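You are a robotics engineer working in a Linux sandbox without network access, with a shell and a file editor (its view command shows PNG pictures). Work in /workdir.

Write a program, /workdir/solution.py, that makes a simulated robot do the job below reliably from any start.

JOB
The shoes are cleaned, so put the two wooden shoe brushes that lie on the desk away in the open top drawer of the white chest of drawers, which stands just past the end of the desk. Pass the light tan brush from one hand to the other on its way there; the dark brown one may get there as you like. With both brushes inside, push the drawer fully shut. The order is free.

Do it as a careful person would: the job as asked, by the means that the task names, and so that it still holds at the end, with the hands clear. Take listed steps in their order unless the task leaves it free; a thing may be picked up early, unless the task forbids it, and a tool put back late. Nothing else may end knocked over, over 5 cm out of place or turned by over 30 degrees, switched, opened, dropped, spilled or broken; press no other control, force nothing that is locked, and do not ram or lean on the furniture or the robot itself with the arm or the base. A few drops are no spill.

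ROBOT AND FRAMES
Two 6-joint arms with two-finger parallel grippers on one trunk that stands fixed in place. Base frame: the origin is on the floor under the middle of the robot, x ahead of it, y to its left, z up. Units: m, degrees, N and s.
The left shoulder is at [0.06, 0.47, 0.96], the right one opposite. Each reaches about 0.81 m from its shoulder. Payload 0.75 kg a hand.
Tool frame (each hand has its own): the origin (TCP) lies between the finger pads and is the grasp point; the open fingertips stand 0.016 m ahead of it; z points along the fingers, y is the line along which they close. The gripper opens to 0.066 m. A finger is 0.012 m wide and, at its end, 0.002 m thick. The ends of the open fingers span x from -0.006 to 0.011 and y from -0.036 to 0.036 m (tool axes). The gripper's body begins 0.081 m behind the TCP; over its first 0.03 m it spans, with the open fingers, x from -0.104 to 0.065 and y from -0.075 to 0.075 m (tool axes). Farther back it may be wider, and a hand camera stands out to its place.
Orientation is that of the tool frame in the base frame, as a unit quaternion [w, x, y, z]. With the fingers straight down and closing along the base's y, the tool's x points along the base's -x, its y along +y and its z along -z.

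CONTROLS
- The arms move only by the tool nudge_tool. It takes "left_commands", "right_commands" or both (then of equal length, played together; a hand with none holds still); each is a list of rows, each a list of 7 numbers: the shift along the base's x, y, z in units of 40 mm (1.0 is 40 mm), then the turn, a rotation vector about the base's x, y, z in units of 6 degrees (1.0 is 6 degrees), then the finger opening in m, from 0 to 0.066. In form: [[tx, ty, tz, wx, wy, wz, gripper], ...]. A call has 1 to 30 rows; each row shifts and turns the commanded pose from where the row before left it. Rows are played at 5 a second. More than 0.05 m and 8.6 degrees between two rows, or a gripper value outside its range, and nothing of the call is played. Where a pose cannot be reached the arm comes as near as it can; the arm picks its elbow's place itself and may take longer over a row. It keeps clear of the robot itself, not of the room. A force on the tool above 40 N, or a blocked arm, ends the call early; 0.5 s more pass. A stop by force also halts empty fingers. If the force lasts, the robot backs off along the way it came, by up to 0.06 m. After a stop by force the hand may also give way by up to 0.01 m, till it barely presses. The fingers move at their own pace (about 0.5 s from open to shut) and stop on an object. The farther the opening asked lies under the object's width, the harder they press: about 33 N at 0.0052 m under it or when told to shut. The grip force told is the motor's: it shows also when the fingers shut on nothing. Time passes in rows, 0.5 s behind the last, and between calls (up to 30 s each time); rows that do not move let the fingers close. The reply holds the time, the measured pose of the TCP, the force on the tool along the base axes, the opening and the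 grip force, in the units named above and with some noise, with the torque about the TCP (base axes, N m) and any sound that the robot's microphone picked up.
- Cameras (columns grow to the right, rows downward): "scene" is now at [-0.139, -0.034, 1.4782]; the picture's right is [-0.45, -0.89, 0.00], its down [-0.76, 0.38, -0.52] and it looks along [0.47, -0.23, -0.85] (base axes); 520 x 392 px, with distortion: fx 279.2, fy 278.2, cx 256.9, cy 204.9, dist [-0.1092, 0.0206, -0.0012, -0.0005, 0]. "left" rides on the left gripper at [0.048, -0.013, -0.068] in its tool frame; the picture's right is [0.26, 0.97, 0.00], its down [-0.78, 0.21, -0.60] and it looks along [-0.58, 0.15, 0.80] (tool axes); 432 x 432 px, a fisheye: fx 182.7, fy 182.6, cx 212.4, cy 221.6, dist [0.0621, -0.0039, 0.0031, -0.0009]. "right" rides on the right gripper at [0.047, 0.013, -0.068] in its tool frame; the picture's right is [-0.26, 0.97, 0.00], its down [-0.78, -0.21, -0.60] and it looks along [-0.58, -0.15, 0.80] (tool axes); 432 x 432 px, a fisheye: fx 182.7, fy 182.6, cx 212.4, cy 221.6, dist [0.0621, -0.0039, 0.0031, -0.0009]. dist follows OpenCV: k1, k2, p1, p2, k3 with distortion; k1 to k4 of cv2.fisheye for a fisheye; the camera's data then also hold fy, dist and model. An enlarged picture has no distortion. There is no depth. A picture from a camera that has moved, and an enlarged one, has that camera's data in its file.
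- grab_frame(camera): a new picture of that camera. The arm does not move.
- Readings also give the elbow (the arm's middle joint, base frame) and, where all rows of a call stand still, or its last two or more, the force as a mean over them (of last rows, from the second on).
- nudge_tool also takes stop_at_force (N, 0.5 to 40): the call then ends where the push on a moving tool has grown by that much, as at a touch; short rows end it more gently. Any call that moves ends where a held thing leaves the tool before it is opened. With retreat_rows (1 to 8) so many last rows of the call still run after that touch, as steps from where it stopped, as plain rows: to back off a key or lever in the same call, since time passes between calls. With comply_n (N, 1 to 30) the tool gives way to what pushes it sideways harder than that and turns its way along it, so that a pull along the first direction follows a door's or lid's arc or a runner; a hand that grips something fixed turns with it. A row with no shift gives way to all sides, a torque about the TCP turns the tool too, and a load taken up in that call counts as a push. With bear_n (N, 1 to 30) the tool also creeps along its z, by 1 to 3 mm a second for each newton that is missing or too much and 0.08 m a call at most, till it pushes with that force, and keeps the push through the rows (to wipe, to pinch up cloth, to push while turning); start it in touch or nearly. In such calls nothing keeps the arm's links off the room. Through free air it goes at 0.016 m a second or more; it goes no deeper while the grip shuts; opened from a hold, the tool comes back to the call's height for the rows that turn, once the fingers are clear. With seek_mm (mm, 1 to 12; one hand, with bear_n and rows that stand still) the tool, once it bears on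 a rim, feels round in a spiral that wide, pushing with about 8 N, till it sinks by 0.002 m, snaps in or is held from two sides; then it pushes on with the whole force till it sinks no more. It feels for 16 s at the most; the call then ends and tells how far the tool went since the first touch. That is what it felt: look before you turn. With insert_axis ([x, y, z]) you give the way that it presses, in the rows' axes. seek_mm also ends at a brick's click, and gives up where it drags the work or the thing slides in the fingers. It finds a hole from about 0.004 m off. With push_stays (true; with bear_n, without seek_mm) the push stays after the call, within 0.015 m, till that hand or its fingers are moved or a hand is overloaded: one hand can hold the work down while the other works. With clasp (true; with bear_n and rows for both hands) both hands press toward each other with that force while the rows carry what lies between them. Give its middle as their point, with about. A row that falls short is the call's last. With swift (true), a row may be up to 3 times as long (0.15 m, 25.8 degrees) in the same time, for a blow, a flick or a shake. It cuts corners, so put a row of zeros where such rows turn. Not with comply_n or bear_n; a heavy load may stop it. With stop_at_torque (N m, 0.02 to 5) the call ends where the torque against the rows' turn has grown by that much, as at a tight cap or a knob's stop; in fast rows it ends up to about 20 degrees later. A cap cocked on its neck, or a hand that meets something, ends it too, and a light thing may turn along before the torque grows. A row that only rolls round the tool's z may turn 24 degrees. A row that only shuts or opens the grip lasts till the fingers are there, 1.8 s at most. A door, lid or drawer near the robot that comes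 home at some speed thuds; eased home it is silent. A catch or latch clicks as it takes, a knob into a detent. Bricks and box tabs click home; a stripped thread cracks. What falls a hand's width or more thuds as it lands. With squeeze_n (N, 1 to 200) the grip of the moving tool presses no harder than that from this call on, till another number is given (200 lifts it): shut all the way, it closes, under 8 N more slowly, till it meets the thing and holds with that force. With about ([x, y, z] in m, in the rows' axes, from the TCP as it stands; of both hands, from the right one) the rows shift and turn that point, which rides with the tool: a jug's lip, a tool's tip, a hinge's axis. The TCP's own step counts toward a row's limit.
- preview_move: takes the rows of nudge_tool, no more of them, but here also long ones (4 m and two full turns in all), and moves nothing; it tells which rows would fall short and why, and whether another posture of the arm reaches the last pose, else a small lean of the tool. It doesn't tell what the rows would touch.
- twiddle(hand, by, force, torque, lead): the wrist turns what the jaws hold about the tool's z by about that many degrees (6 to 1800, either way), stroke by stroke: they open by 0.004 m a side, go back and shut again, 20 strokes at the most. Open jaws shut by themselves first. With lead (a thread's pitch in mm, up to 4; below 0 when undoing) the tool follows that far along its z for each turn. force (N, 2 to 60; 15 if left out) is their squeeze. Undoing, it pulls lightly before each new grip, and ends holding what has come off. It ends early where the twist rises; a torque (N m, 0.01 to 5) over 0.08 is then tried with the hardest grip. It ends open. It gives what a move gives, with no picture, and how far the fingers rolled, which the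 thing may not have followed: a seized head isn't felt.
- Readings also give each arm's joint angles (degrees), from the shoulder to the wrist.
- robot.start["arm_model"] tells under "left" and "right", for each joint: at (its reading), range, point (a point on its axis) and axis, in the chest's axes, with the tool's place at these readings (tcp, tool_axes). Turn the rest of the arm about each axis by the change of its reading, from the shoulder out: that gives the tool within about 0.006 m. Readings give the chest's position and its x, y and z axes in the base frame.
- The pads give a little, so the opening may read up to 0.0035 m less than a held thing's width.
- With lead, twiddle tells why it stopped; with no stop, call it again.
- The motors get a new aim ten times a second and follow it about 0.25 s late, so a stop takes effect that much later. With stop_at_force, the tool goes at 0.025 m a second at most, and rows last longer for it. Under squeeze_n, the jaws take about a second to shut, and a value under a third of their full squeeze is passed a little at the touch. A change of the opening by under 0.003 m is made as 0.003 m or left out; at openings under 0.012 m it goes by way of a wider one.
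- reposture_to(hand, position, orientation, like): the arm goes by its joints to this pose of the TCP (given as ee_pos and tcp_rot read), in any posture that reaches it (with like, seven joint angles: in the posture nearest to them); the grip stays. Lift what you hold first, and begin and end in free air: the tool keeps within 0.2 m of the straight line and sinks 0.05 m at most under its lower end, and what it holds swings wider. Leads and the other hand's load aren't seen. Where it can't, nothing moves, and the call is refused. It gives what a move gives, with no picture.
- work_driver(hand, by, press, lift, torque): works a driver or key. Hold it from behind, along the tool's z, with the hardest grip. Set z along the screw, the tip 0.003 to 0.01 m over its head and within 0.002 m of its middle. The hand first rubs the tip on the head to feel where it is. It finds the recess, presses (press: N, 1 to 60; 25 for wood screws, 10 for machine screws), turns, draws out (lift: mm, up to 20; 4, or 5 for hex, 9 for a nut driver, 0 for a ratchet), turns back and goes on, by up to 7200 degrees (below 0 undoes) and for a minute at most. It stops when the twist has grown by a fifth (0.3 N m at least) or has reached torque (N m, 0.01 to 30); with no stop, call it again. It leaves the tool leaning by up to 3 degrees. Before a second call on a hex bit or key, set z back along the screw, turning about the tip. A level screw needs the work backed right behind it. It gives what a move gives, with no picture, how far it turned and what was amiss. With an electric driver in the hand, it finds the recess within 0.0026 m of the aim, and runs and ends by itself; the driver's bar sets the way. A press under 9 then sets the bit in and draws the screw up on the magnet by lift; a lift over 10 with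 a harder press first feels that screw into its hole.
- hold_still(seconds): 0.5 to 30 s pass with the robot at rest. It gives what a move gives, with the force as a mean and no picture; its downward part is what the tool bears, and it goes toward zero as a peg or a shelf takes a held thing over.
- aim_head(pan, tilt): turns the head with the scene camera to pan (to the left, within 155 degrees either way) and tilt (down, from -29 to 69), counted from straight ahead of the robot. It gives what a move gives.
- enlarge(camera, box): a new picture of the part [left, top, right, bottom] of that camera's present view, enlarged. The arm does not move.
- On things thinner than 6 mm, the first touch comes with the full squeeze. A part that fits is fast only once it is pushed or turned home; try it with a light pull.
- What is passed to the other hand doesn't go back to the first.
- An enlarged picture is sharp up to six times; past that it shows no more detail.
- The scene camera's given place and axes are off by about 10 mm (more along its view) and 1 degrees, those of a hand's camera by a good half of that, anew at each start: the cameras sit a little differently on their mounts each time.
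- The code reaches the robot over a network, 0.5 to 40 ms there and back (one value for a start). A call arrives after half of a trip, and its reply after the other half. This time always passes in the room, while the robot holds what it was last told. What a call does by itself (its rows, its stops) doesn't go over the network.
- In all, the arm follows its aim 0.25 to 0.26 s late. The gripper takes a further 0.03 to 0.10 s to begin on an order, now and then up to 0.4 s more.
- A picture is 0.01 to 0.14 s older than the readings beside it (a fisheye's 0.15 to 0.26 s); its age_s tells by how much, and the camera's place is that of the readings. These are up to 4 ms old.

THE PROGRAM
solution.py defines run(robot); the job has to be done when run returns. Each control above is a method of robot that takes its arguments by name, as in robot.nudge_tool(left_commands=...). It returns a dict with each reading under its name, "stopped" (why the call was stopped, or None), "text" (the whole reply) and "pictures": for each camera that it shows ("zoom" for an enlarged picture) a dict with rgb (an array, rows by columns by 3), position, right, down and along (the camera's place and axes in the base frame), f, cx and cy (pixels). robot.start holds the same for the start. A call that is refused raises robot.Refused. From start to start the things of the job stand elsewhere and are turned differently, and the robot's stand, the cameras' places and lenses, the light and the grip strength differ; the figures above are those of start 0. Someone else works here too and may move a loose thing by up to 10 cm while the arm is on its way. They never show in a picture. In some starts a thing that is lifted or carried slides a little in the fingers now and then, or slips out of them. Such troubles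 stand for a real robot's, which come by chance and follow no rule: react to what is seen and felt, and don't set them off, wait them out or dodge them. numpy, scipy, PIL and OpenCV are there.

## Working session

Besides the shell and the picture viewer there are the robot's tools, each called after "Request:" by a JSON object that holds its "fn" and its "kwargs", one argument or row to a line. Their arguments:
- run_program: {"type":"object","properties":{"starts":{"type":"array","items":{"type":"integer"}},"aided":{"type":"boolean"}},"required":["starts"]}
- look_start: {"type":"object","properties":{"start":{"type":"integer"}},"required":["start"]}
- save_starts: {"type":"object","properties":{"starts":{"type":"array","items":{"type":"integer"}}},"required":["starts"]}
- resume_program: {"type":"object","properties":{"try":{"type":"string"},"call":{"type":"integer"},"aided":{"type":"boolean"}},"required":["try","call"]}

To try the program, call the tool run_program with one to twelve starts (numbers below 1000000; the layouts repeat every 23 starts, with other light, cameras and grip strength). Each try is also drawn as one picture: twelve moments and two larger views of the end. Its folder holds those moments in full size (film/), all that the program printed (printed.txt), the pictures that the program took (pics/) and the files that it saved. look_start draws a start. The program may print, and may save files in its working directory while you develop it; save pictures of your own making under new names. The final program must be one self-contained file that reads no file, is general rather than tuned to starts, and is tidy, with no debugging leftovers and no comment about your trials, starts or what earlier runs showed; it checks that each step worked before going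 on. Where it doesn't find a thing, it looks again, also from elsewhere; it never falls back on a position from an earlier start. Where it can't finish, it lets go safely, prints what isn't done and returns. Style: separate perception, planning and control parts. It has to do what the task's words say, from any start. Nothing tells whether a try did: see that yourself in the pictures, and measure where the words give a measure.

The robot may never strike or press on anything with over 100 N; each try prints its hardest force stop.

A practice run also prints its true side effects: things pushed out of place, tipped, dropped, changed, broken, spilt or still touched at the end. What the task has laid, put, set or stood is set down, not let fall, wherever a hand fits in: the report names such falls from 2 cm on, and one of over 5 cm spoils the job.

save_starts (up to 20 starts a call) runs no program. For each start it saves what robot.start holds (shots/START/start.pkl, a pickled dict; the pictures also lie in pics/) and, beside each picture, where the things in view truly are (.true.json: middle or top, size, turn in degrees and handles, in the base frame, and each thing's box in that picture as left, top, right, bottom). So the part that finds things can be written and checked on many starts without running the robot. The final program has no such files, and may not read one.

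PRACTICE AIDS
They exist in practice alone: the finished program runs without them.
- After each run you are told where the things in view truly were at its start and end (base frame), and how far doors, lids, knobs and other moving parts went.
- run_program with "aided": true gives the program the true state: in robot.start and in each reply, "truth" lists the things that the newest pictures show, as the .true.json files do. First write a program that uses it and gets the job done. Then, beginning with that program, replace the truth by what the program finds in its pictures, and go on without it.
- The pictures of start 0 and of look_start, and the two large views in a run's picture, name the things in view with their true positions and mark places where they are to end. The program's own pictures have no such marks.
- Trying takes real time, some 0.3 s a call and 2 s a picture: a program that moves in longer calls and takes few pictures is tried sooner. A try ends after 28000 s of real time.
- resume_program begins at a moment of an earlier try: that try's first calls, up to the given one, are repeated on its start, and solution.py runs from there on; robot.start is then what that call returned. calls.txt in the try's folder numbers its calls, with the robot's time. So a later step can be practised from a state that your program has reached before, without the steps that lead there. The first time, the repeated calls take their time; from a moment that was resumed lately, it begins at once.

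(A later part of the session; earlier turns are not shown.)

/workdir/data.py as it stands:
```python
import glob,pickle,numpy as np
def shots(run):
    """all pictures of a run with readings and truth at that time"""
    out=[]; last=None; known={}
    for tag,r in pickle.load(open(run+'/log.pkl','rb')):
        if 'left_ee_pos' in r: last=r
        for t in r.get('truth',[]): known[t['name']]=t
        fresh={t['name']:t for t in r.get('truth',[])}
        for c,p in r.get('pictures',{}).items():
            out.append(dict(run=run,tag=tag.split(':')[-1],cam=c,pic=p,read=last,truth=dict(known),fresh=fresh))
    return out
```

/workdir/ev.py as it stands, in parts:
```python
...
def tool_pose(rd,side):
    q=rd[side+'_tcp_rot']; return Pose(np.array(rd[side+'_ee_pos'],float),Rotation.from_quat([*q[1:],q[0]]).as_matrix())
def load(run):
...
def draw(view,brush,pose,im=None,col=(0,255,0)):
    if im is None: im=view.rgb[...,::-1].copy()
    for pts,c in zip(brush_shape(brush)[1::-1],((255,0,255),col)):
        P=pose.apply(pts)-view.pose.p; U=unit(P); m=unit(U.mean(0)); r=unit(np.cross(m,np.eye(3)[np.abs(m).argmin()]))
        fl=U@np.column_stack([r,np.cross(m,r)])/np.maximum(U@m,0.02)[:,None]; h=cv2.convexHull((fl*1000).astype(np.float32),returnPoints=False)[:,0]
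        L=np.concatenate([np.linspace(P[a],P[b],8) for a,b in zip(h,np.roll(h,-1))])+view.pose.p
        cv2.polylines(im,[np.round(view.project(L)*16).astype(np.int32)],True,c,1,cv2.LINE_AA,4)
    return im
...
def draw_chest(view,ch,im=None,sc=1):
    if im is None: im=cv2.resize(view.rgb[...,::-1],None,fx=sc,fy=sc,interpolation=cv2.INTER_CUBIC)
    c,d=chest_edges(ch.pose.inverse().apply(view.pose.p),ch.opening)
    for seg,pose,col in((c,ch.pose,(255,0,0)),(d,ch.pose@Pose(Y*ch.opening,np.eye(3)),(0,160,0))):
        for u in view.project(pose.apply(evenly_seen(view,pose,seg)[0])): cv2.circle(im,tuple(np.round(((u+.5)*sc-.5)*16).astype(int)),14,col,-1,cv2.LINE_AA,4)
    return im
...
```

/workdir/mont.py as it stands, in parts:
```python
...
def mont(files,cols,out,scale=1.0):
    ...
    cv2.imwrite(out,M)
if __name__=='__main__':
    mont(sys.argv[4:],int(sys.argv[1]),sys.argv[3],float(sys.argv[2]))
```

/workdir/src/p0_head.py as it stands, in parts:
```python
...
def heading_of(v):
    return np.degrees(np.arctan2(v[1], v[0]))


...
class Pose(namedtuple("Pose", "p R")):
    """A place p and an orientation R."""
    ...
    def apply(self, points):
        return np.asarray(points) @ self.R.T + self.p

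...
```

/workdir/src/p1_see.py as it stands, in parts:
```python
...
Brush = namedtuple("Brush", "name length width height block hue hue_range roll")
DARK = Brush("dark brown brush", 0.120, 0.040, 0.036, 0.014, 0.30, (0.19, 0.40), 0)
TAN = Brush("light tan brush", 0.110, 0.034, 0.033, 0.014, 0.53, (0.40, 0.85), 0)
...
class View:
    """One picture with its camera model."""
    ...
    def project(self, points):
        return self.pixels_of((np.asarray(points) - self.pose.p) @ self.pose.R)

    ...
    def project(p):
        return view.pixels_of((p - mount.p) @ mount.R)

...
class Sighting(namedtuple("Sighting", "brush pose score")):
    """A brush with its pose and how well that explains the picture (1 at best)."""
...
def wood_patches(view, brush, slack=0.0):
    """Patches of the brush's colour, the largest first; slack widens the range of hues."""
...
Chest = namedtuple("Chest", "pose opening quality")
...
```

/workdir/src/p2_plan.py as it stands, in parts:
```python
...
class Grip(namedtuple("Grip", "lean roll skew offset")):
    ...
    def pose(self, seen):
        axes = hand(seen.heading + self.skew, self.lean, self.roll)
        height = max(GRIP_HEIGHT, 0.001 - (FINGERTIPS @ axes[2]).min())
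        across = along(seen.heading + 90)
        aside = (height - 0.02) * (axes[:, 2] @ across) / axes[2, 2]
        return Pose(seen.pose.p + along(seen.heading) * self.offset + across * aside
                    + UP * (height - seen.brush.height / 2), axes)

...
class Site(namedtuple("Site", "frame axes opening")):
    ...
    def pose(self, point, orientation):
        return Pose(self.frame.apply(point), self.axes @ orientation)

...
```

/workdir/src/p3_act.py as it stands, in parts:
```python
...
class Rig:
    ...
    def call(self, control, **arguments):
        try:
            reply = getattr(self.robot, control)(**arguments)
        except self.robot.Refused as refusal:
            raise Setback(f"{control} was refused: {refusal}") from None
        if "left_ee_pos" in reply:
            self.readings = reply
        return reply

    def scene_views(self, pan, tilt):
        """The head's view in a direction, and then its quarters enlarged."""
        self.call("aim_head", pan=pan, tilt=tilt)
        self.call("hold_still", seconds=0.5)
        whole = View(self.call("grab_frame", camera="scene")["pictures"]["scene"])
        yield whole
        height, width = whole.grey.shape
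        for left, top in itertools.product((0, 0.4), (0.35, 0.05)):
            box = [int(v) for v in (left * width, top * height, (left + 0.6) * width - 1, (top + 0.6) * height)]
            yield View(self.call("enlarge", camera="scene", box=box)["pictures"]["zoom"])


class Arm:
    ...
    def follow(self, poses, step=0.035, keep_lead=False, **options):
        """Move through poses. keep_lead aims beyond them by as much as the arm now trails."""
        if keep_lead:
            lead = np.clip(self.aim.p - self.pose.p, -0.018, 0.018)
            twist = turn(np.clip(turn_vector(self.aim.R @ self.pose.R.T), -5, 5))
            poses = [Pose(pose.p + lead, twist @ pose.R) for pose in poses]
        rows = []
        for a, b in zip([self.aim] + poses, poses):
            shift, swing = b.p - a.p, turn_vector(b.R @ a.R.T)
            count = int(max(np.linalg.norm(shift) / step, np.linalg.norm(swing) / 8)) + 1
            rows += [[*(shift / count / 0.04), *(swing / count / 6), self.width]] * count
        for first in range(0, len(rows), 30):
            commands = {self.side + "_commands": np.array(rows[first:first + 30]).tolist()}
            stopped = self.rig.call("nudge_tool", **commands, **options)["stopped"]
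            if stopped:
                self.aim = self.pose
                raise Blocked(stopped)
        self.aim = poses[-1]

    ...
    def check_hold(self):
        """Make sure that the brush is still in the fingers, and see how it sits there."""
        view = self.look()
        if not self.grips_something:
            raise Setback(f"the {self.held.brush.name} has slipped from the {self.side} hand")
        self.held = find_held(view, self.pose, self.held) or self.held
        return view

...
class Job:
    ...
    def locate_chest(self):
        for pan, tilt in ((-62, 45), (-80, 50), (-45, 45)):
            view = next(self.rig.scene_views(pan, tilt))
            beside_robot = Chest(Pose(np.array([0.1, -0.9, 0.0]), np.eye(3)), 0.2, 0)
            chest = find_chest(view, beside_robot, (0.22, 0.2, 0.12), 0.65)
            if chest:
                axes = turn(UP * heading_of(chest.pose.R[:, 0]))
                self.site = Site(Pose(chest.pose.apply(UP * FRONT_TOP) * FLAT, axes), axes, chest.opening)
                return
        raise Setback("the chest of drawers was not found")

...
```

```bash
cd /workdir && cat mont.py && cat > show.py <<'E'
"""python3 show.py run first last [cols scale] : pictures of a run with the fitted outlines; text log of calls"""
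import sys
from ev import *
def entries(run): return pickle.load(open(run+'/log.pkl','rb'))
def text(run,a,b):
    known={}
    for i,(tag,r) in enumerate(entries(run)):
        for t in r.get('truth',[]): known[t['name'][:5]]=t
        if not a<=i<=b: continue
        s=f'{i} {tag[:52]}'
        kw=r.get('kw',{})
        side='left' if 'left_commands' in kw else 'right' if 'right_commands' in kw else None
        if side:
            T=tool_pose(r,side); rows=np.array(kw[side+'_commands'])
            s+=f" {side[0]} n{len(rows)} d{(rows[:,:3].sum(0)*40).round().astype(int)} p{(T.p*1000).round().astype(int)} o{r[side+'_opening']*1000:.1f} g{r[side+'_grasp_force']:.0f} F{np.round(r[side+'_contact_force']).astype(int)} q{np.round(r[side+'_joint angles'])[3:].astype(int)}"
            if r['stopped']: s+=' STOP '+r['stopped'][:50]
        for fn,out,cam in r.get('found',[]):
            if out is None: s+=f' {fn}:None'
            elif fn=='find_chest': s+=f' chest {(out[0][0]*1000).round().astype(int)} o{out[1]:.3f} q{out[2]:.2f}'
            else:
                P=Pose(*out[0]); br=Brush(*out[1]); s+=f' {fn} {br.name[:4]} r{br.roll} {(P.p*1000).round().astype(int)} h{heading_of(P.R[:,0]):.0f} pitch{np.degrees(np.arcsin(P.R[2,0])):.0f} s{out[2]:.2f}'
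                t=known.get('horse' if br.name[:4]=='dark' else 'crepe')
                if t and fn!='find_held': s+=f" T{(np.array(t['centre'])*1000).round().astype(int)} {t['yaw']:.0f}"
        if side or r.get('found'): print(s.replace('  ',' ').replace('[ ','[').replace('  ',' ').replace('nudge_tool:','').replace('grab_frame:',''))
def pictures(run,a,b):
    out=[]; last=None
    for i,(tag,r) in enumerate(entries(run)):
        if 'left_ee_pos' in r: last=r
        if not a<=i<=b or i==0: continue
        for c,p in r.get('pictures',{}).items():
            v=View(p); im=v.rgb[...,::-1].copy()
            for fn,o,cam in r.get('found',[]):
                v.pose=Pose(*cam)
                if o is None: continue
                if fn=='find_chest': draw_chest(v,Chest(Pose(*o[0]),o[1],0),im)
                else:
                    P=Pose(*o[0])
                    if fn=='find_held': P=tool_pose(last,c)@P
                    draw(v,Brush(*o[1]),P,im)
            cv2.putText(im,f'{i} '+tag.split(':')[1][5:],(2,12),0,0.42,(0,255,0),1); out.append(im)
    return out
if __name__=='__main__':
    run=sys.argv[1]; run=run if run.startswith('runs') else 'runs/'+run; a,b=int(sys.argv[2]),int(sys.argv[3])
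    text(run,a,b)
    if len(sys.argv)>4: mont(pictures(run,a,b),int(sys.argv[4]),'v/a.png',float(sys.argv[5]))
E
python3 show.py 012_start0 66 104 4 0.75
```

```text
import sys,cv2,numpy as np
def mont(files,cols,out,scale=1.0):
    ims=[cv2.imread(f) if isinstance(f,str) else f for f in files]
    h=max(i.shape[0] for i in ims); w=max(i.shape[1] for i in ims)
    rows=(len(ims)+cols-1)//cols
    M=np.zeros((rows*h,cols*w,3),np.uint8)
    for k,i in enumerate(ims):
        M[(k//cols)*h:(k//cols)*h+i.shape[0],(k%cols)*w:(k%cols)*w+i.shape[1]]=i
    if scale!=1: M=cv2.resize(M,None,fx=scale,fy=scale,interpolation=cv2.INTER_AREA if scale<1 else cv2.INTER_CUBIC)
    cv2.imwrite(out,M)
if __name__=='__main__':
    mont(sys.argv[4:],int(sys.argv[1]),sys.argv[3],float(sys.argv[2]))
66 travel<straddle<pick l n1 d[2 2 -2] p[520 502 852] o66.0 g0 F[-13 -4 4] q[90 42 71 -117]
68 look<straddle<pick find_lying ligh r0 [535 472 770] h103 pitch-1 s0.99 T[530 473 766] 102
69 steer<straddle<pick l n3 d[7 2 -40] p[530 505 817] o66.0 g0 F[3 1 5] q[90 45 65 -123]
70 steer<straddle<pick l n1 d[-3 -1 -4] p[527 504 810] o66.0 g0 F[-6 -3 4] q[91 45 64 -123]
72 look<straddle<pick find_lying ligh r0 [534 473 770] h103 pitch-2 s0.98 T[530 473 766] 102
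73 steer<straddle<pick l n4 d[1 1 -34] p[524 503 775] o66.0 g0 F[-12 -6 7] q[90 46 62 -126]
74 steer<straddle<pick l n1 d[3 2 1] p[527 505 776] o66.0 g0 F[-13 -6 6] q[90 46 62 -126]
76 look<straddle<pick find_near ligh r0 [534 474 769] h-78 pitch2 s0.94 T[530 473 766] 102
77 fingers<pick l n2 d[0 0 0] p[528 506 776] o32.9 g33 F[-12 -5 6] q[90 46 62 -126]
78 rise<pick l n8 d[-5 -2 162] p[523 505 918] o33.1 g33 F[-1 -1 -9] q[84 40 80 -109]
80 look<check_hold<pick find_held ligh r0 [7 1 10] h-180 pitch51 s0.53
81 travel<put_back<pick l n3 d[6 -35 0] p[531 475 922] o33.1 g33 F[19 7 -3] q[84 41 78 -107]
83 look<check_hold<put_back find_held ligh r0 [9 1 12] h-179 pitch55 s0.66
84 steer<lay_down<put_back l n1 d[4 -6 0] p[535 469 923] o33.1 g34 F[18 6 -3] q[87 42 74 -108]
85 lay_down<put_back<pick l n6 d[-3 4 -102] p[534 469 852] o33.1 g33 F[-19 -2 19] q[90 45 68 -116]
86 steer<lay_down<put_back l n3 d[1 -1 -34] p[539 473 850] o34.3 g33 F[-4 -1 -2] q[90 47 66 -118] STOP stopped in row 3 (left hand): the force on the too
87 fingers<release<recover r n2 d[0 0 0] p[362 -471 1046] o66.0 g0 F[-1 0 0] q[104 0 87 0]
88 rise<recover l n4 d[0 0 80] p[536 471 913] o34.3 g33 F[-1 0 -9] q[87 44 74 -109]
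89 travel<put_back<recover l n2 d[-5 -4 0] p[532 468 914] o34.3 g33 F[0 0 -9] q[87 42 74 -107]
91 look<check_hold<put_back find_held ligh r0 [12 -1 14] h180 pitch60 s0.52
92 steer<lay_down<put_back l n1 d[4 -3 0] p[537 467 918] o34.3 g34 F[19 7 -4] q[87 42 73 -109]
93 lay_down<put_back<recover l n6 d[-2 -1 -95] p[537 465 851] o34.3 g33 F[-1 5 16] q[91 45 65 -116]
94 steer<lay_down<put_back l n3 d[-1 0 -31] p[539 467 850] o34.6 g32 F[-7 -2 0] q[91 47 65 -117] STOP stopped in row 3 (left hand): the force on the too
95 fingers<release<recover r n2 d[0 0 0] p[362 -471 1046] o66.0 g0 F[4 0 3] q[104 0 87 0]
96 rise<recover l n4 d[0 0 80] p[538 467 913] o34.6 g33 F[0 1 -9] q[87 43 73 -108]
97 travel<put_back<recover l n2 d[-3 -2 0] p[534 467 914] o34.6 g33 F[0 0 -9] q[87 42 74 -107]
99 look<check_hold<put_back find_held ligh r0 [7 -1 9] h180 pitch51 s0.57
100 steer<lay_down<put_back l n1 d[1 4 0] p[536 468 918] o34.6 g33 F[20 5 -3] q[87 42 73 -109]
101 lay_down<put_back<recover l n7 d[-1 1 -110] p[538 471 849] o34.6 g33 F[-26 0 29] q[91 46 64 -118]
102 steer<lay_down<put_back l n3 d[-3 0 -34] p[539 472 850] o34.6 g33 F[2 2 3] q[91 47 65 -118] STOP stopped in row 3 (left hand): the force on the too
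103 fingers<release<recover r n2 d[0 0 0] p[362 -471 1046] o66.0 g0 F[-1 -1 -1] q[104 0 87 0]
104 rise<recover l n4 d[0 0 80] p[538 472 914] o34.6 g33 F[0 -1 -10] q[87 43 73 -110]
```

View /workdir/v/a.png

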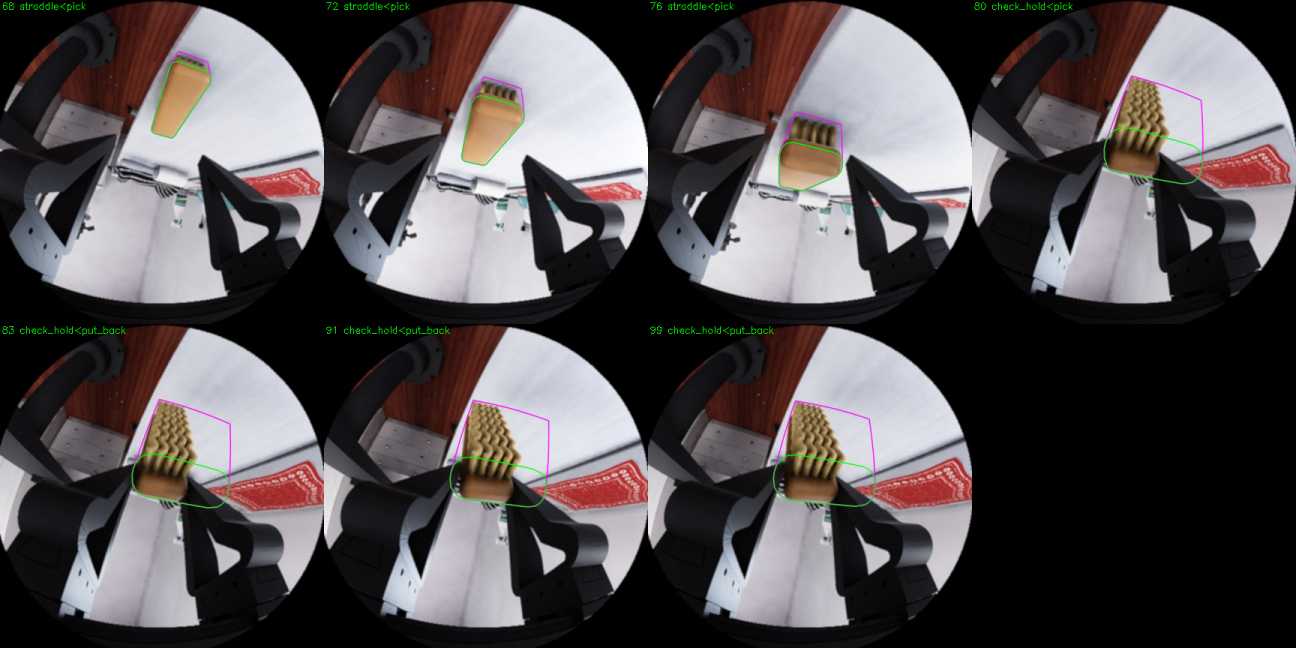

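```bash
cd /workdir && python3 show.py 012_start12 24 76 5 0.6
```

```text
26 scene_views<search_desk<survey find_lying dark r0 [729 -336 767] h78 pitch0 s0.92 T[735 -350 768] -102
27 travel<survey<pick r n19 d[310 122 -120] p[666 -350 924] o66.0 g0 F[-26 -6 -2] q[37 0 79 0]
29 look<survey<pick find_lying dark r0 [735 -357 763] h83 pitch-1 s0.94 T[735 -350 768] -102
30 travel<straddle<turn_on_desk r n25 d[56 -44 -86] p[723 -391 842] o66.0 g0 F[5 1 5] q[44 36 55 -96]
32 look<straddle<turn_on_desk find_lying dark r0 [737 -340 752] h-99 pitch2 s0.74 T[735 -350 768] -102
33 fingers<release<recover r n2 d[0 0 0] p[723 -391 841] o66.0 g0 F[2 0 4] q[44 36 55 -96]
34 fingers<release<recover l n2 d[0 0 0] p[361 521 1057] o66.0 g0 F[4 0 0] q[102 1 89 -10]
35 rise<recover r n4 d[-4 0 86] p[718 -389 894] o66.0 g0 F[0 0 -7] q[34 32 67 -88]
36 travel<survey<pick r n24 d[-45 40 0] p[675 -353 902] o66.0 g0 F[29 5 -1] q[48 1 65 -1]
38 look<survey<pick find_lying dark r0 [736 -355 762] h-97 pitch1 s0.95 T[735 -350 768] -102
39 travel<straddle<turn_on_desk r n25 d[49 -37 -88] p[723 -387 837] o66.0 g0 F[-6 0 4] q[44 36 55 -96]
41 look<straddle<turn_on_desk find_lying dark r0 [737 -340 753] h-99 pitch1 s0.76 T[735 -350 768] -102
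42 fingers<release<recover r n2 d[0 0 0] p[723 -387 836] o66.0 g0 F[-5 1 3] q[44 36 55 -96]
43 fingers<release<recover l n2 d[0 0 0] p[361 521 1057] o66.0 g0 F[2 1 0] q[102 1 89 -10]
44 rise<recover r n4 d[-5 2 88] p[716 -386 892] o66.0 g0 F[0 1 -8] q[36 32 66 -88]
45 travel<survey<pick r n23 d[-45 36 0] p[674 -353 901] o66.0 g0 F[30 5 1] q[49 1 64 -1]
47 look<survey<pick find_lying dark r0 [735 -354 762] h-97 pitch1 s0.94 T[735 -350 768] -102
48 travel<straddle<turn_on_desk r n25 d[49 -37 -87] p[722 -387 836] o66.0 g0 F[-24 2 3] q[44 36 55 -96]
50 look<straddle<turn_on_desk find_lying dark r0 [737 -340 753] h-99 pitch2 s0.70 T[735 -350 768] -102
51 steer<straddle<turn_on_desk r n3 d[5 13 -36] p[730 -379 809] o66.0 g0 F[5 -2 8] q[46 38 48 -97]
52 steer<straddle<turn_on_desk r n1 d[-3 5 -9] p[732 -378 809] o65.6 g0 F[-13 -4 12] q[46 38 47 -97]
53 steer<straddle<turn_on_desk r n1 d[-5 4 -9] p[732 -377 809] o64.9 g0 F[-10 -4 14] q[46 38 47 -97]
55 look<straddle<turn_on_desk find_lying:None
56 fingers<release<recover r n2 d[0 0 0] p[732 -377 809] o64.9 g0 F[-8 -5 14] q[46 38 47 -97]
57 fingers<release<recover l n2 d[0 0 0] p[360 521 1058] o66.0 g0 F[1 0 -1] q[102 1 89 -10]
58 rise<recover r n6 d[7 -10 142] p[727 -375 893] o66.0 g0 F[0 0 -7] q[37 31 62 -86]
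59 travel<survey<pick r n23 d[-54 25 0] p[675 -352 902] o66.0 g0 F[30 4 0] q[49 1 64 -1]
61 look<survey<pick find_lying dark r0 [714 -333 758] h-99 pitch1 s0.96 T[712 -329 768] -103
62 travel<straddle<turn_on_desk r n25 d[28 -16 -93] p[702 -367 830] o66.0 g0 F[-27 1 3] q[46 36 59 -95]
64 look<straddle<turn_on_desk find_lying dark r0 [710 -321 757] h-100 pitch1 s0.64 T[712 -329 768] -103
65 steer<straddle<turn_on_desk r n3 d[0 12 -28] p[704 -359 806] o66.0 g0 F[5 0 5] q[49 38 54 -98]
66 steer<straddle<turn_on_desk r n1 d[-2 4 -4] p[700 -354 798] o66.0 g0 F[7 1 3] q[50 38 52 -98]
67 steer<straddle<turn_on_desk r n1 d[1 -1 4] p[700 -353 799] o66.0 g0 F[-21 0 2] q[50 38 53 -98]
69 look<straddle<turn_on_desk find_lying:None
70 fingers<release<recover r n2 d[0 0 0] p[700 -353 799] o66.0 g0 F[-7 0 3] q[50 38 53 -98]
71 fingers<release<recover l n2 d[0 0 0] p[360 521 1058] o66.0 g0 F[1 0 1] q[102 1 89 -10]
72 rise<recover r n6 d[-5 0 122] p[694 -352 894] o66.0 g0 F[0 1 -7] q[42 33 67 -87]
73 travel<survey<pick r n23 d[-49 19 0] p[650 -337 902] o66.0 g0 F[30 6 0] q[47 0 73 -1]
75 look<survey<pick find_lying dark r0 [714 -334 760] h-99 pitch1 s0.94 T[712 -329 768] -103
76 travel<straddle<turn_on_desk r n25 d[55 -34 -91] p[702 -366 832] o66.0 g0 F[-7 0 3] q[46 36 59 -95]
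```

View /workdir/v/a.png

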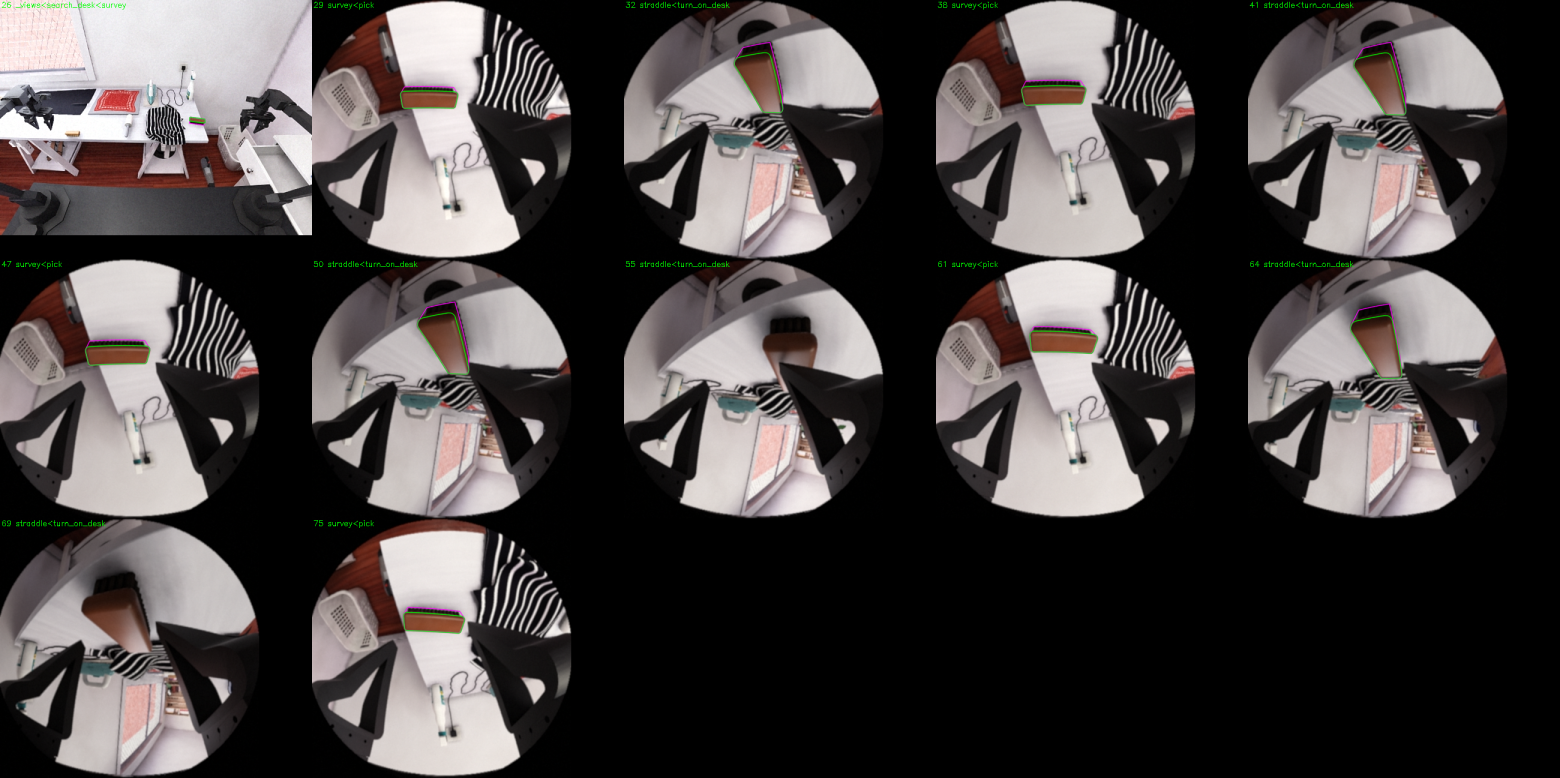

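```bash
cd /workdir && python3 show.py 012_start15 24 44 6 0.6; cp v/a.png v/b.png; python3 show.py 012_start20 24 50 6 0.6; cp v/a.png v/c.png;  python3 show.py 012_start20 76 92 6 0.6; cp v/a.png v/d.png; python3 show.py 012_start14 56 86 6 0.6; python3 mont.py 1 1 v/e.png v/b.png v/c.png v/d.png v/a.png
```

```text
26 scene_views<search_desk<survey find_lying dark r0 [693 -323 768] h-70 pitch-0 s0.95 T[688 -348 768] 109
27 travel<survey<pick r n14 d[275 133 -120] p[628 -340 925] o66.1 g0 F[-24 -6 -1] q[58 0 69 0]
29 look<survey<pick find_lying dark r0 [688 -350 770] h-69 pitch0 s0.96 T[688 -348 768] 109
30 travel<straddle<turn_on_desk r n24 d[35 18 -84] p[666 -321 840] o66.1 g0 F[-30 -12 0] q[40 -20 72 90]
32 look<straddle<turn_on_desk find_lying dark r0 [690 -348 770] h110 pitch-1 s0.97 T[688 -348 768] 109
33 fingers<release<recover r n2 d[0 0 0] p[666 -320 840] o66.1 g0 F[-20 -8 2] q[40 -20 72 90]
34 fingers<release<recover l n2 d[0 0 0] p[362 520 1048] o66.1 g0 F[3 1 -1] q[103 0 87 -9]
35 rise<recover r n4 d[-18 -5 84] p[652 -325 902] o66.1 g0 F[31 10 0] q[38 -20 81 88]
36 travel<survey<pick r n23 d[-20 -35 0] p[628 -358 904] o66.1 g0 F[27 6 0] q[60 0 67 0]
38 look<survey<pick find_lying dark r0 [688 -349 769] h-69 pitch0 s0.96 T[688 -348 768] 109
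39 travel<straddle<turn_on_desk r n26 d[43 43 -85] p[670 -319 838] o66.1 g0 F[-25 -12 3] q[44 -36 69 97]
41 look<straddle<turn_on_desk find_lying dark r0 [690 -348 769] h110 pitch-1 s0.98 T[688 -348 768] 109
42 fingers<release<recover r n2 d[0 0 0] p[670 -319 838] o66.1 g0 F[-18 -8 4] q[44 -37 69 97]
43 fingers<release<recover l n2 d[0 0 0] p[361 520 1049] o66.1 g0 F[2 1 0] q[103 0 87 -9]
44 rise<recover r n4 d[-9 -4 85] p[662 -322 895] o66.1 g0 F[-1 -2 -9] q[39 -35 78 90]
26 scene_views<search_desk<survey find_lying dark r0 [692 -350 769] h-112 pitch-0 s0.93 T[668 -330 768] 67
27 travel<survey<pick r n14 d[273 109 -120] p[626 -367 925] o65.6 g0 F[-21 -4 -2] q[61 0 68 -1]
29 look<survey<pick find_lying dark r0 [674 -337 762] h69 pitch-1 s0.98 T[668 -330 768] 67
30 travel<straddle<pick r n20 d[30 -4 -93] p[657 -365 833] o65.6 g0 F[-28 0 2] q[49 25 69 -74]
32 look<straddle<pick find_lying dark r0 [636 -339 758] h-113 pitch2 s0.97 T[639 -339 768] 66
33 steer<straddle<pick r n3 d[-33 -1 -10] p[621 -370 806] o65.6 g0 F[24 1 -6] q[67 26 58 -77]
34 steer<straddle<pick r n1 d[3 4 14] p[624 -367 816] o65.6 g0 F[16 0 -5] q[68 27 57 -77]
36 look<straddle<pick find_lying dark r0 [636 -337 760] h68 pitch-2 s0.89 T[639 -339 768] 66
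37 steer<straddle<pick r n2 d[-1 2 -22] p[629 -364 816] o65.6 g0 F[-2 0 4] q[68 28 55 -79]
38 steer<straddle<pick r n2 d[-5 0 -15] p[624 -363 803] o65.6 g0 F[-13 -1 3] q[68 28 55 -79]
40 look<straddle<pick find_lying dark r0 [635 -335 760] h-112 pitch2 s0.71 T[639 -339 768] 66
41 steer<straddle<pick r n4 d[0 0 -36] p[622 -363 765] o65.6 g0 F[-12 -1 5] q[68 29 52 -81]
43 look<straddle<pick find_near:None
44 fingers<release<recover r n2 d[0 0 0] p[622 -362 765] o65.6 g0 F[-10 -2 5] q[68 29 52 -81]
45 fingers<release<recover l n2 d[0 0 0] p[362 519 1057] o65.9 g0 F[3 0 0] q[101 1 89 -10]
46 rise<recover r n7 d[-6 -2 163] p[614 -362 901] o65.6 g0 F[-1 0 -8] q[61 25 72 -71]
47 travel<survey<pick r n19 d[-45 14 0] p[574 -350 911] o65.6 g0 F[20 4 -2] q[79 0 59 -1]
49 look<survey<pick find_lying dark r0 [645 -344 767] h69 pitch-1 s0.97 T[639 -339 768] 66
50 travel<straddle<pick r n18 d[63 -9 -88] p[634 -358 839] o65.6 g0 F[-26 -2 1] q[53 15 71 -67]
76 look<spot_in_drawer<stow find_lying dark r0 [251 -753 714] h0 pitch0 s0.99 T[264 -737 709] -2
77 travel<park<search_desk r n14 d[97 261 101] p[358 -473 1040] o65.9 g0 F[1 -1 -8] q[106 0 86 -1]
80 scene_views<search_desk<survey find_lying ligh r0 [673 461 768] h93 pitch0 s0.90 T[661 464 766] 90
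81 travel<survey<pick l n12 d[253 -58 -120] p[607 465 935] o65.9 g0 F[-17 1 -1] q[71 2 64 -2]
83 look<survey<pick find_lying ligh r0 [655 460 764] h-88 pitch0 s0.96 T[661 464 766] 90
84 travel<straddle<pick l n27 d[41 31 -89] p[650 492 845] o65.9 g0 F[-24 -7 2] q[40 36 84 -103]
86 look<straddle<pick find_lying ligh r0 [664 462 777] h91 pitch-2 s0.97 T[661 464 766] 90
87 fingers<release<recover r n2 d[0 0 0] p[358 -471 1043] o65.9 g0 F[6 2 -1] q[105 0 86 -1]
88 fingers<release<recover l n2 d[0 0 0] p[650 492 845] o65.9 g0 F[-17 -4 2] q[40 36 84 -103]
89 rise<recover l n4 d[-14 -1 89] p[637 491 908] o65.9 g0 F[9 1 -5] q[30 36 97 -95]
90 travel<survey<pick l n25 d[-36 -29 0] p[603 464 917] o65.9 g0 F[22 1 -1] q[73 2 63 -2]
92 look<survey<pick find_lying ligh r0 [655 461 764] h-88 pitch0 s0.96 T[661 464 766] 90
56 travel<park<search_desk r n16 d[46 366 104] p[363 -472 1044] o65.8 g0 F[14 -2 3] q[104 0 86 0]
59 scene_views<search_desk<survey find_lying ligh r0 [730 359 768] h-120 pitch0 s0.91 T[724 346 766] 58
60 travel<survey<pick l n18 d[311 -151 -120] p[666 373 934] o66.0 g0 F[-31 5 -4] q[38 2 79 -1]
62 look<survey<pick find_lying ligh r0 [728 345 768] h58 pitch0 s0.97 T[724 346 766] 58
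63 travel<straddle<turn_on_desk l n24 d[39 -47 -82] p[708 324 855] o66.0 g0 F[7 -3 6] q[47 -34 54 88]
65 look<straddle<turn_on_desk find_lying ligh r0 [726 342 770] h57 pitch1 s0.98 T[724 346 766] 58
66 steer<straddle<turn_on_desk l n3 d[1 -6 -38] p[705 320 814] o66.0 g0 F[-22 8 4] q[47 -35 52 90]
67 steer<straddle<turn_on_desk l n1 d[3 -2 2] p[709 317 814] o66.0 g0 F[-28 12 3] q[46 -35 52 90]
69 look<straddle<turn_on_desk find_lying ligh r0 [726 341 770] h57 pitch1 s0.92 T[724 346 766] 58
70 fingers<straddle<turn_on_desk l n2 d[0 0 0] p[708 316 813] o60.0 g0 F[-15 5 2] q[46 -35 52 90]
71 steer<straddle<turn_on_desk l n4 d[-1 1 -34] p[709 317 784] o60.0 g0 F[-1 0 5] q[47 -37 49 93]
72 steer<straddle<turn_on_desk l n1 d[-2 0 -5] p[706 318 778] o60.0 g0 F[-24 11 6] q[47 -37 49 93]
74 look<straddle<turn_on_desk find_near:None
75 fingers<release<recover r n2 d[0 0 0] p[360 -470 1044] o65.8 g0 F[6 0 -1] q[105 0 86 0]
76 fingers<release<recover l n2 d[0 0 0] p[707 317 779] o65.5 g0 F[16 -6 -1] q[46 -38 49 93]
77 rise<recover l n7 d[-4 3 157] p[702 320 901] o65.8 g0 F[-3 2 -9] q[41 -31 63 81]
78 travel<survey<pick l n22 d[-40 35 0] p[662 354 905] o65.8 g0 F[3 -1 -8] q[39 1 78 0]
80 look<survey<pick find_lying ligh r0 [727 345 768] h58 pitch0 s0.97 T[724 346 766] 58
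81 travel<straddle<turn_on_desk l n24 d[43 -32 -82] p[708 324 854] o65.8 g0 F[5 -1 4] q[47 -34 54 88]
83 look<straddle<turn_on_desk find_lying ligh r0 [726 342 770] h57 pitch1 s0.98 T[724 346 766] 58
84 steer<straddle<turn_on_desk l n3 d[0 -6 -39] p[705 320 811] o65.8 g0 F[-27 10 5] q[47 -35 52 90]
85 steer<straddle<turn_on_desk l n1 d[3 -2 4] p[710 318 815] o65.8 g0 F[-30 13 3] q[46 -35 52 90]
```

View /workdir/v/e.png

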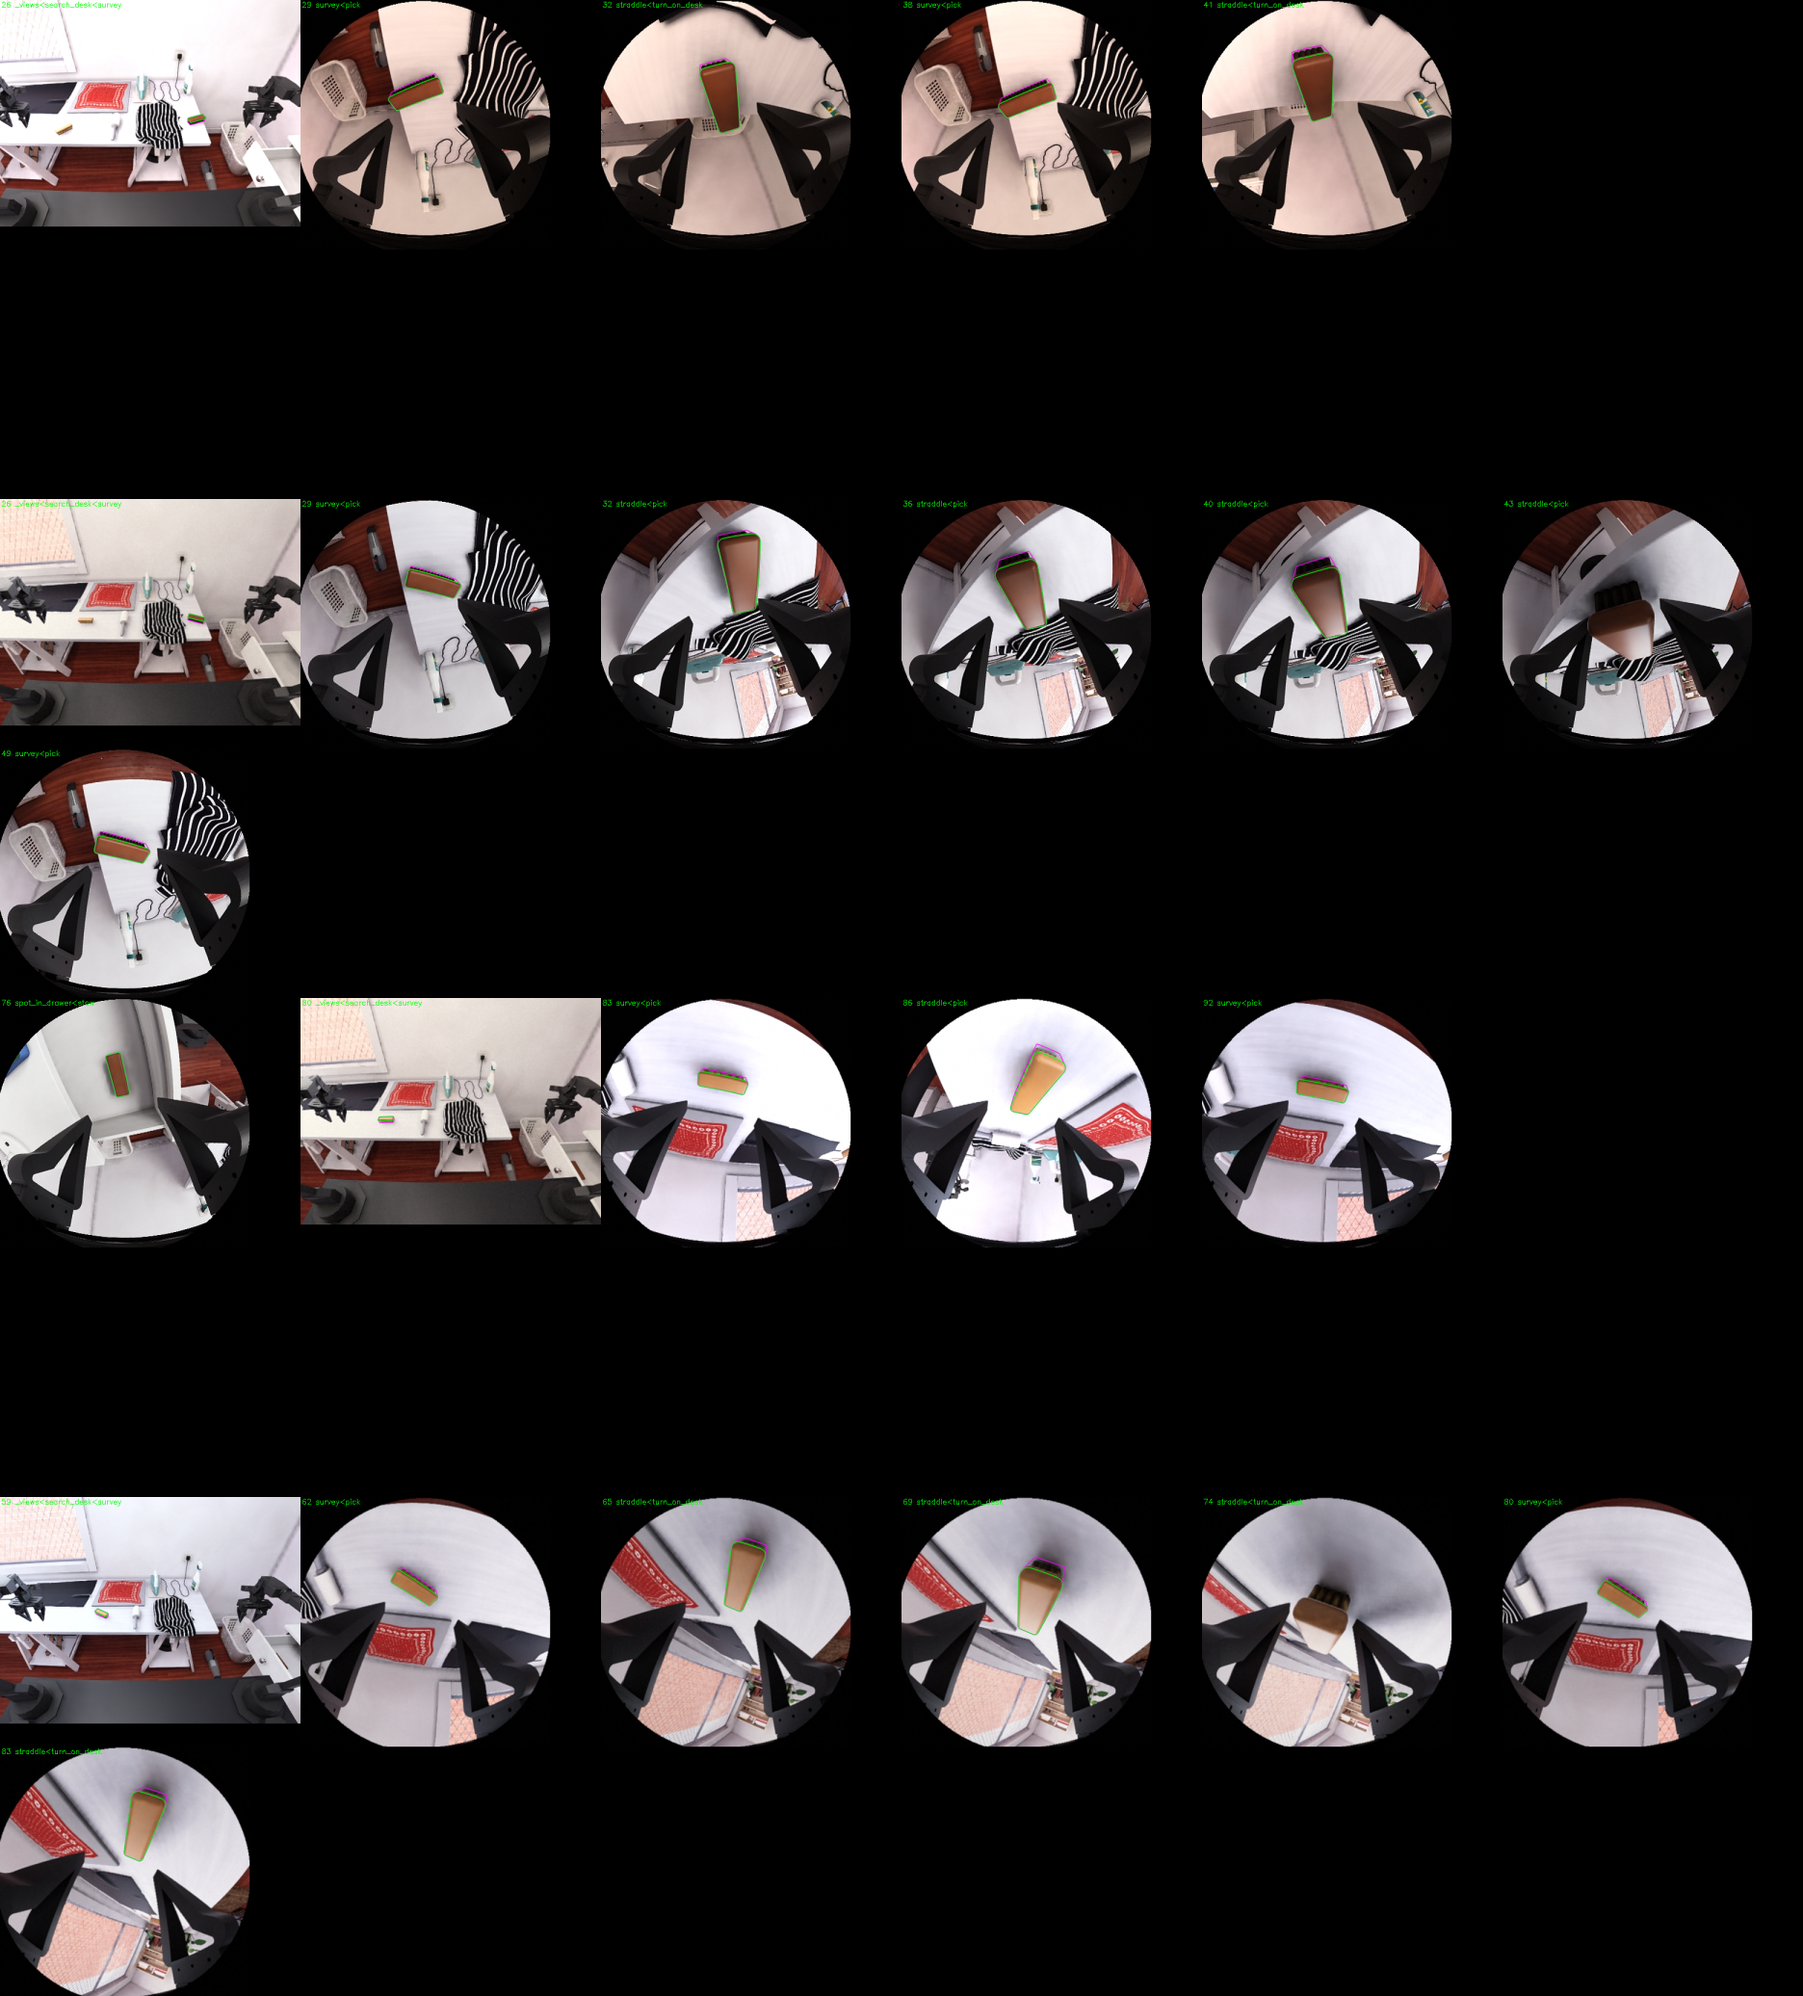

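```bash
cd /workdir && cat > case.py <<'E'
from show import *
_c={}
def case(run,i):
    if run not in _c: _c[run]=entries('runs/'+run)
    E=_c[run]; tag,r=E[i]; c,p=list(r['pictures'].items())[0]; v=View(p)
    if r.get('found'): v.pose=Pose(*r['found'][0][2])
    last=[x for _,x in E[:i] if 'left_ee_pos' in x][-1]
    return v,(tool_pose(last,c) if c in('left','right') else None)
def prior(run,i):
    if run not in _c: _c[run]=entries('runs/'+run)
    for tag,r in _c[run][:i][::-1]:
        for fn,o,cam in r.get('found',[]):
            if o and fn in('find_lying','find_near'): return Sighting(Brush(*o[1]),Pose(*o[0]),o[2])
E
cat > t.py <<'E'
from case import *
ims=[];ms=[]
for run,i,b in (('012_start12',32,DARK),('012_start12',69,DARK),('012_start20',43,DARK),('012_start14',74,TAN),('012_start0',80,TAN)):
    v,T=case(run,i); im=v.rgb[...,::-1].copy(); m=im.copy()
    for p in wood_patches(v,b,0.06): m[p.mask>0]=(0,255,0)
    ims.append(im[40:300,90:350]); ms.append(m[40:300,90:350])
    pr=prior(run,i); u=v.project(pr.pose.apply(np.array([[x,0,b.height/2] for x in np.linspace(-.05,.05,6)]))).round().astype(int)
    print(run,i,[tuple(v.colours[y,x].round().astype(int).tolist()) for x,y in u])
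mont(ims+ms,5,'v/a.png',1.3)
E
python3 t.py
```

```text
012_start12 32 [(60, 31, 19), (115, 69, 49), (123, 80, 62), (137, 98, 85), (155, 124, 114), (151, 132, 128)]
012_start12 69 [(192, 181, 180), (189, 173, 169), (174, 154, 150), (142, 112, 102), (115, 78, 64), (80, 45, 30)]
012_start20 43 [(211, 206, 200), (215, 209, 203), (211, 201, 196), (199, 182, 174), (165, 139, 129), (95, 60, 47)]
012_start14 74 [(214, 205, 188), (228, 222, 207), (230, 226, 209), (235, 232, 215), (235, 234, 219), (141, 135, 140)]
012_start0 80 [(209, 212, 212), (207, 209, 209), (206, 208, 207), (213, 214, 212), (183, 156, 107), (127, 103, 63)]
```

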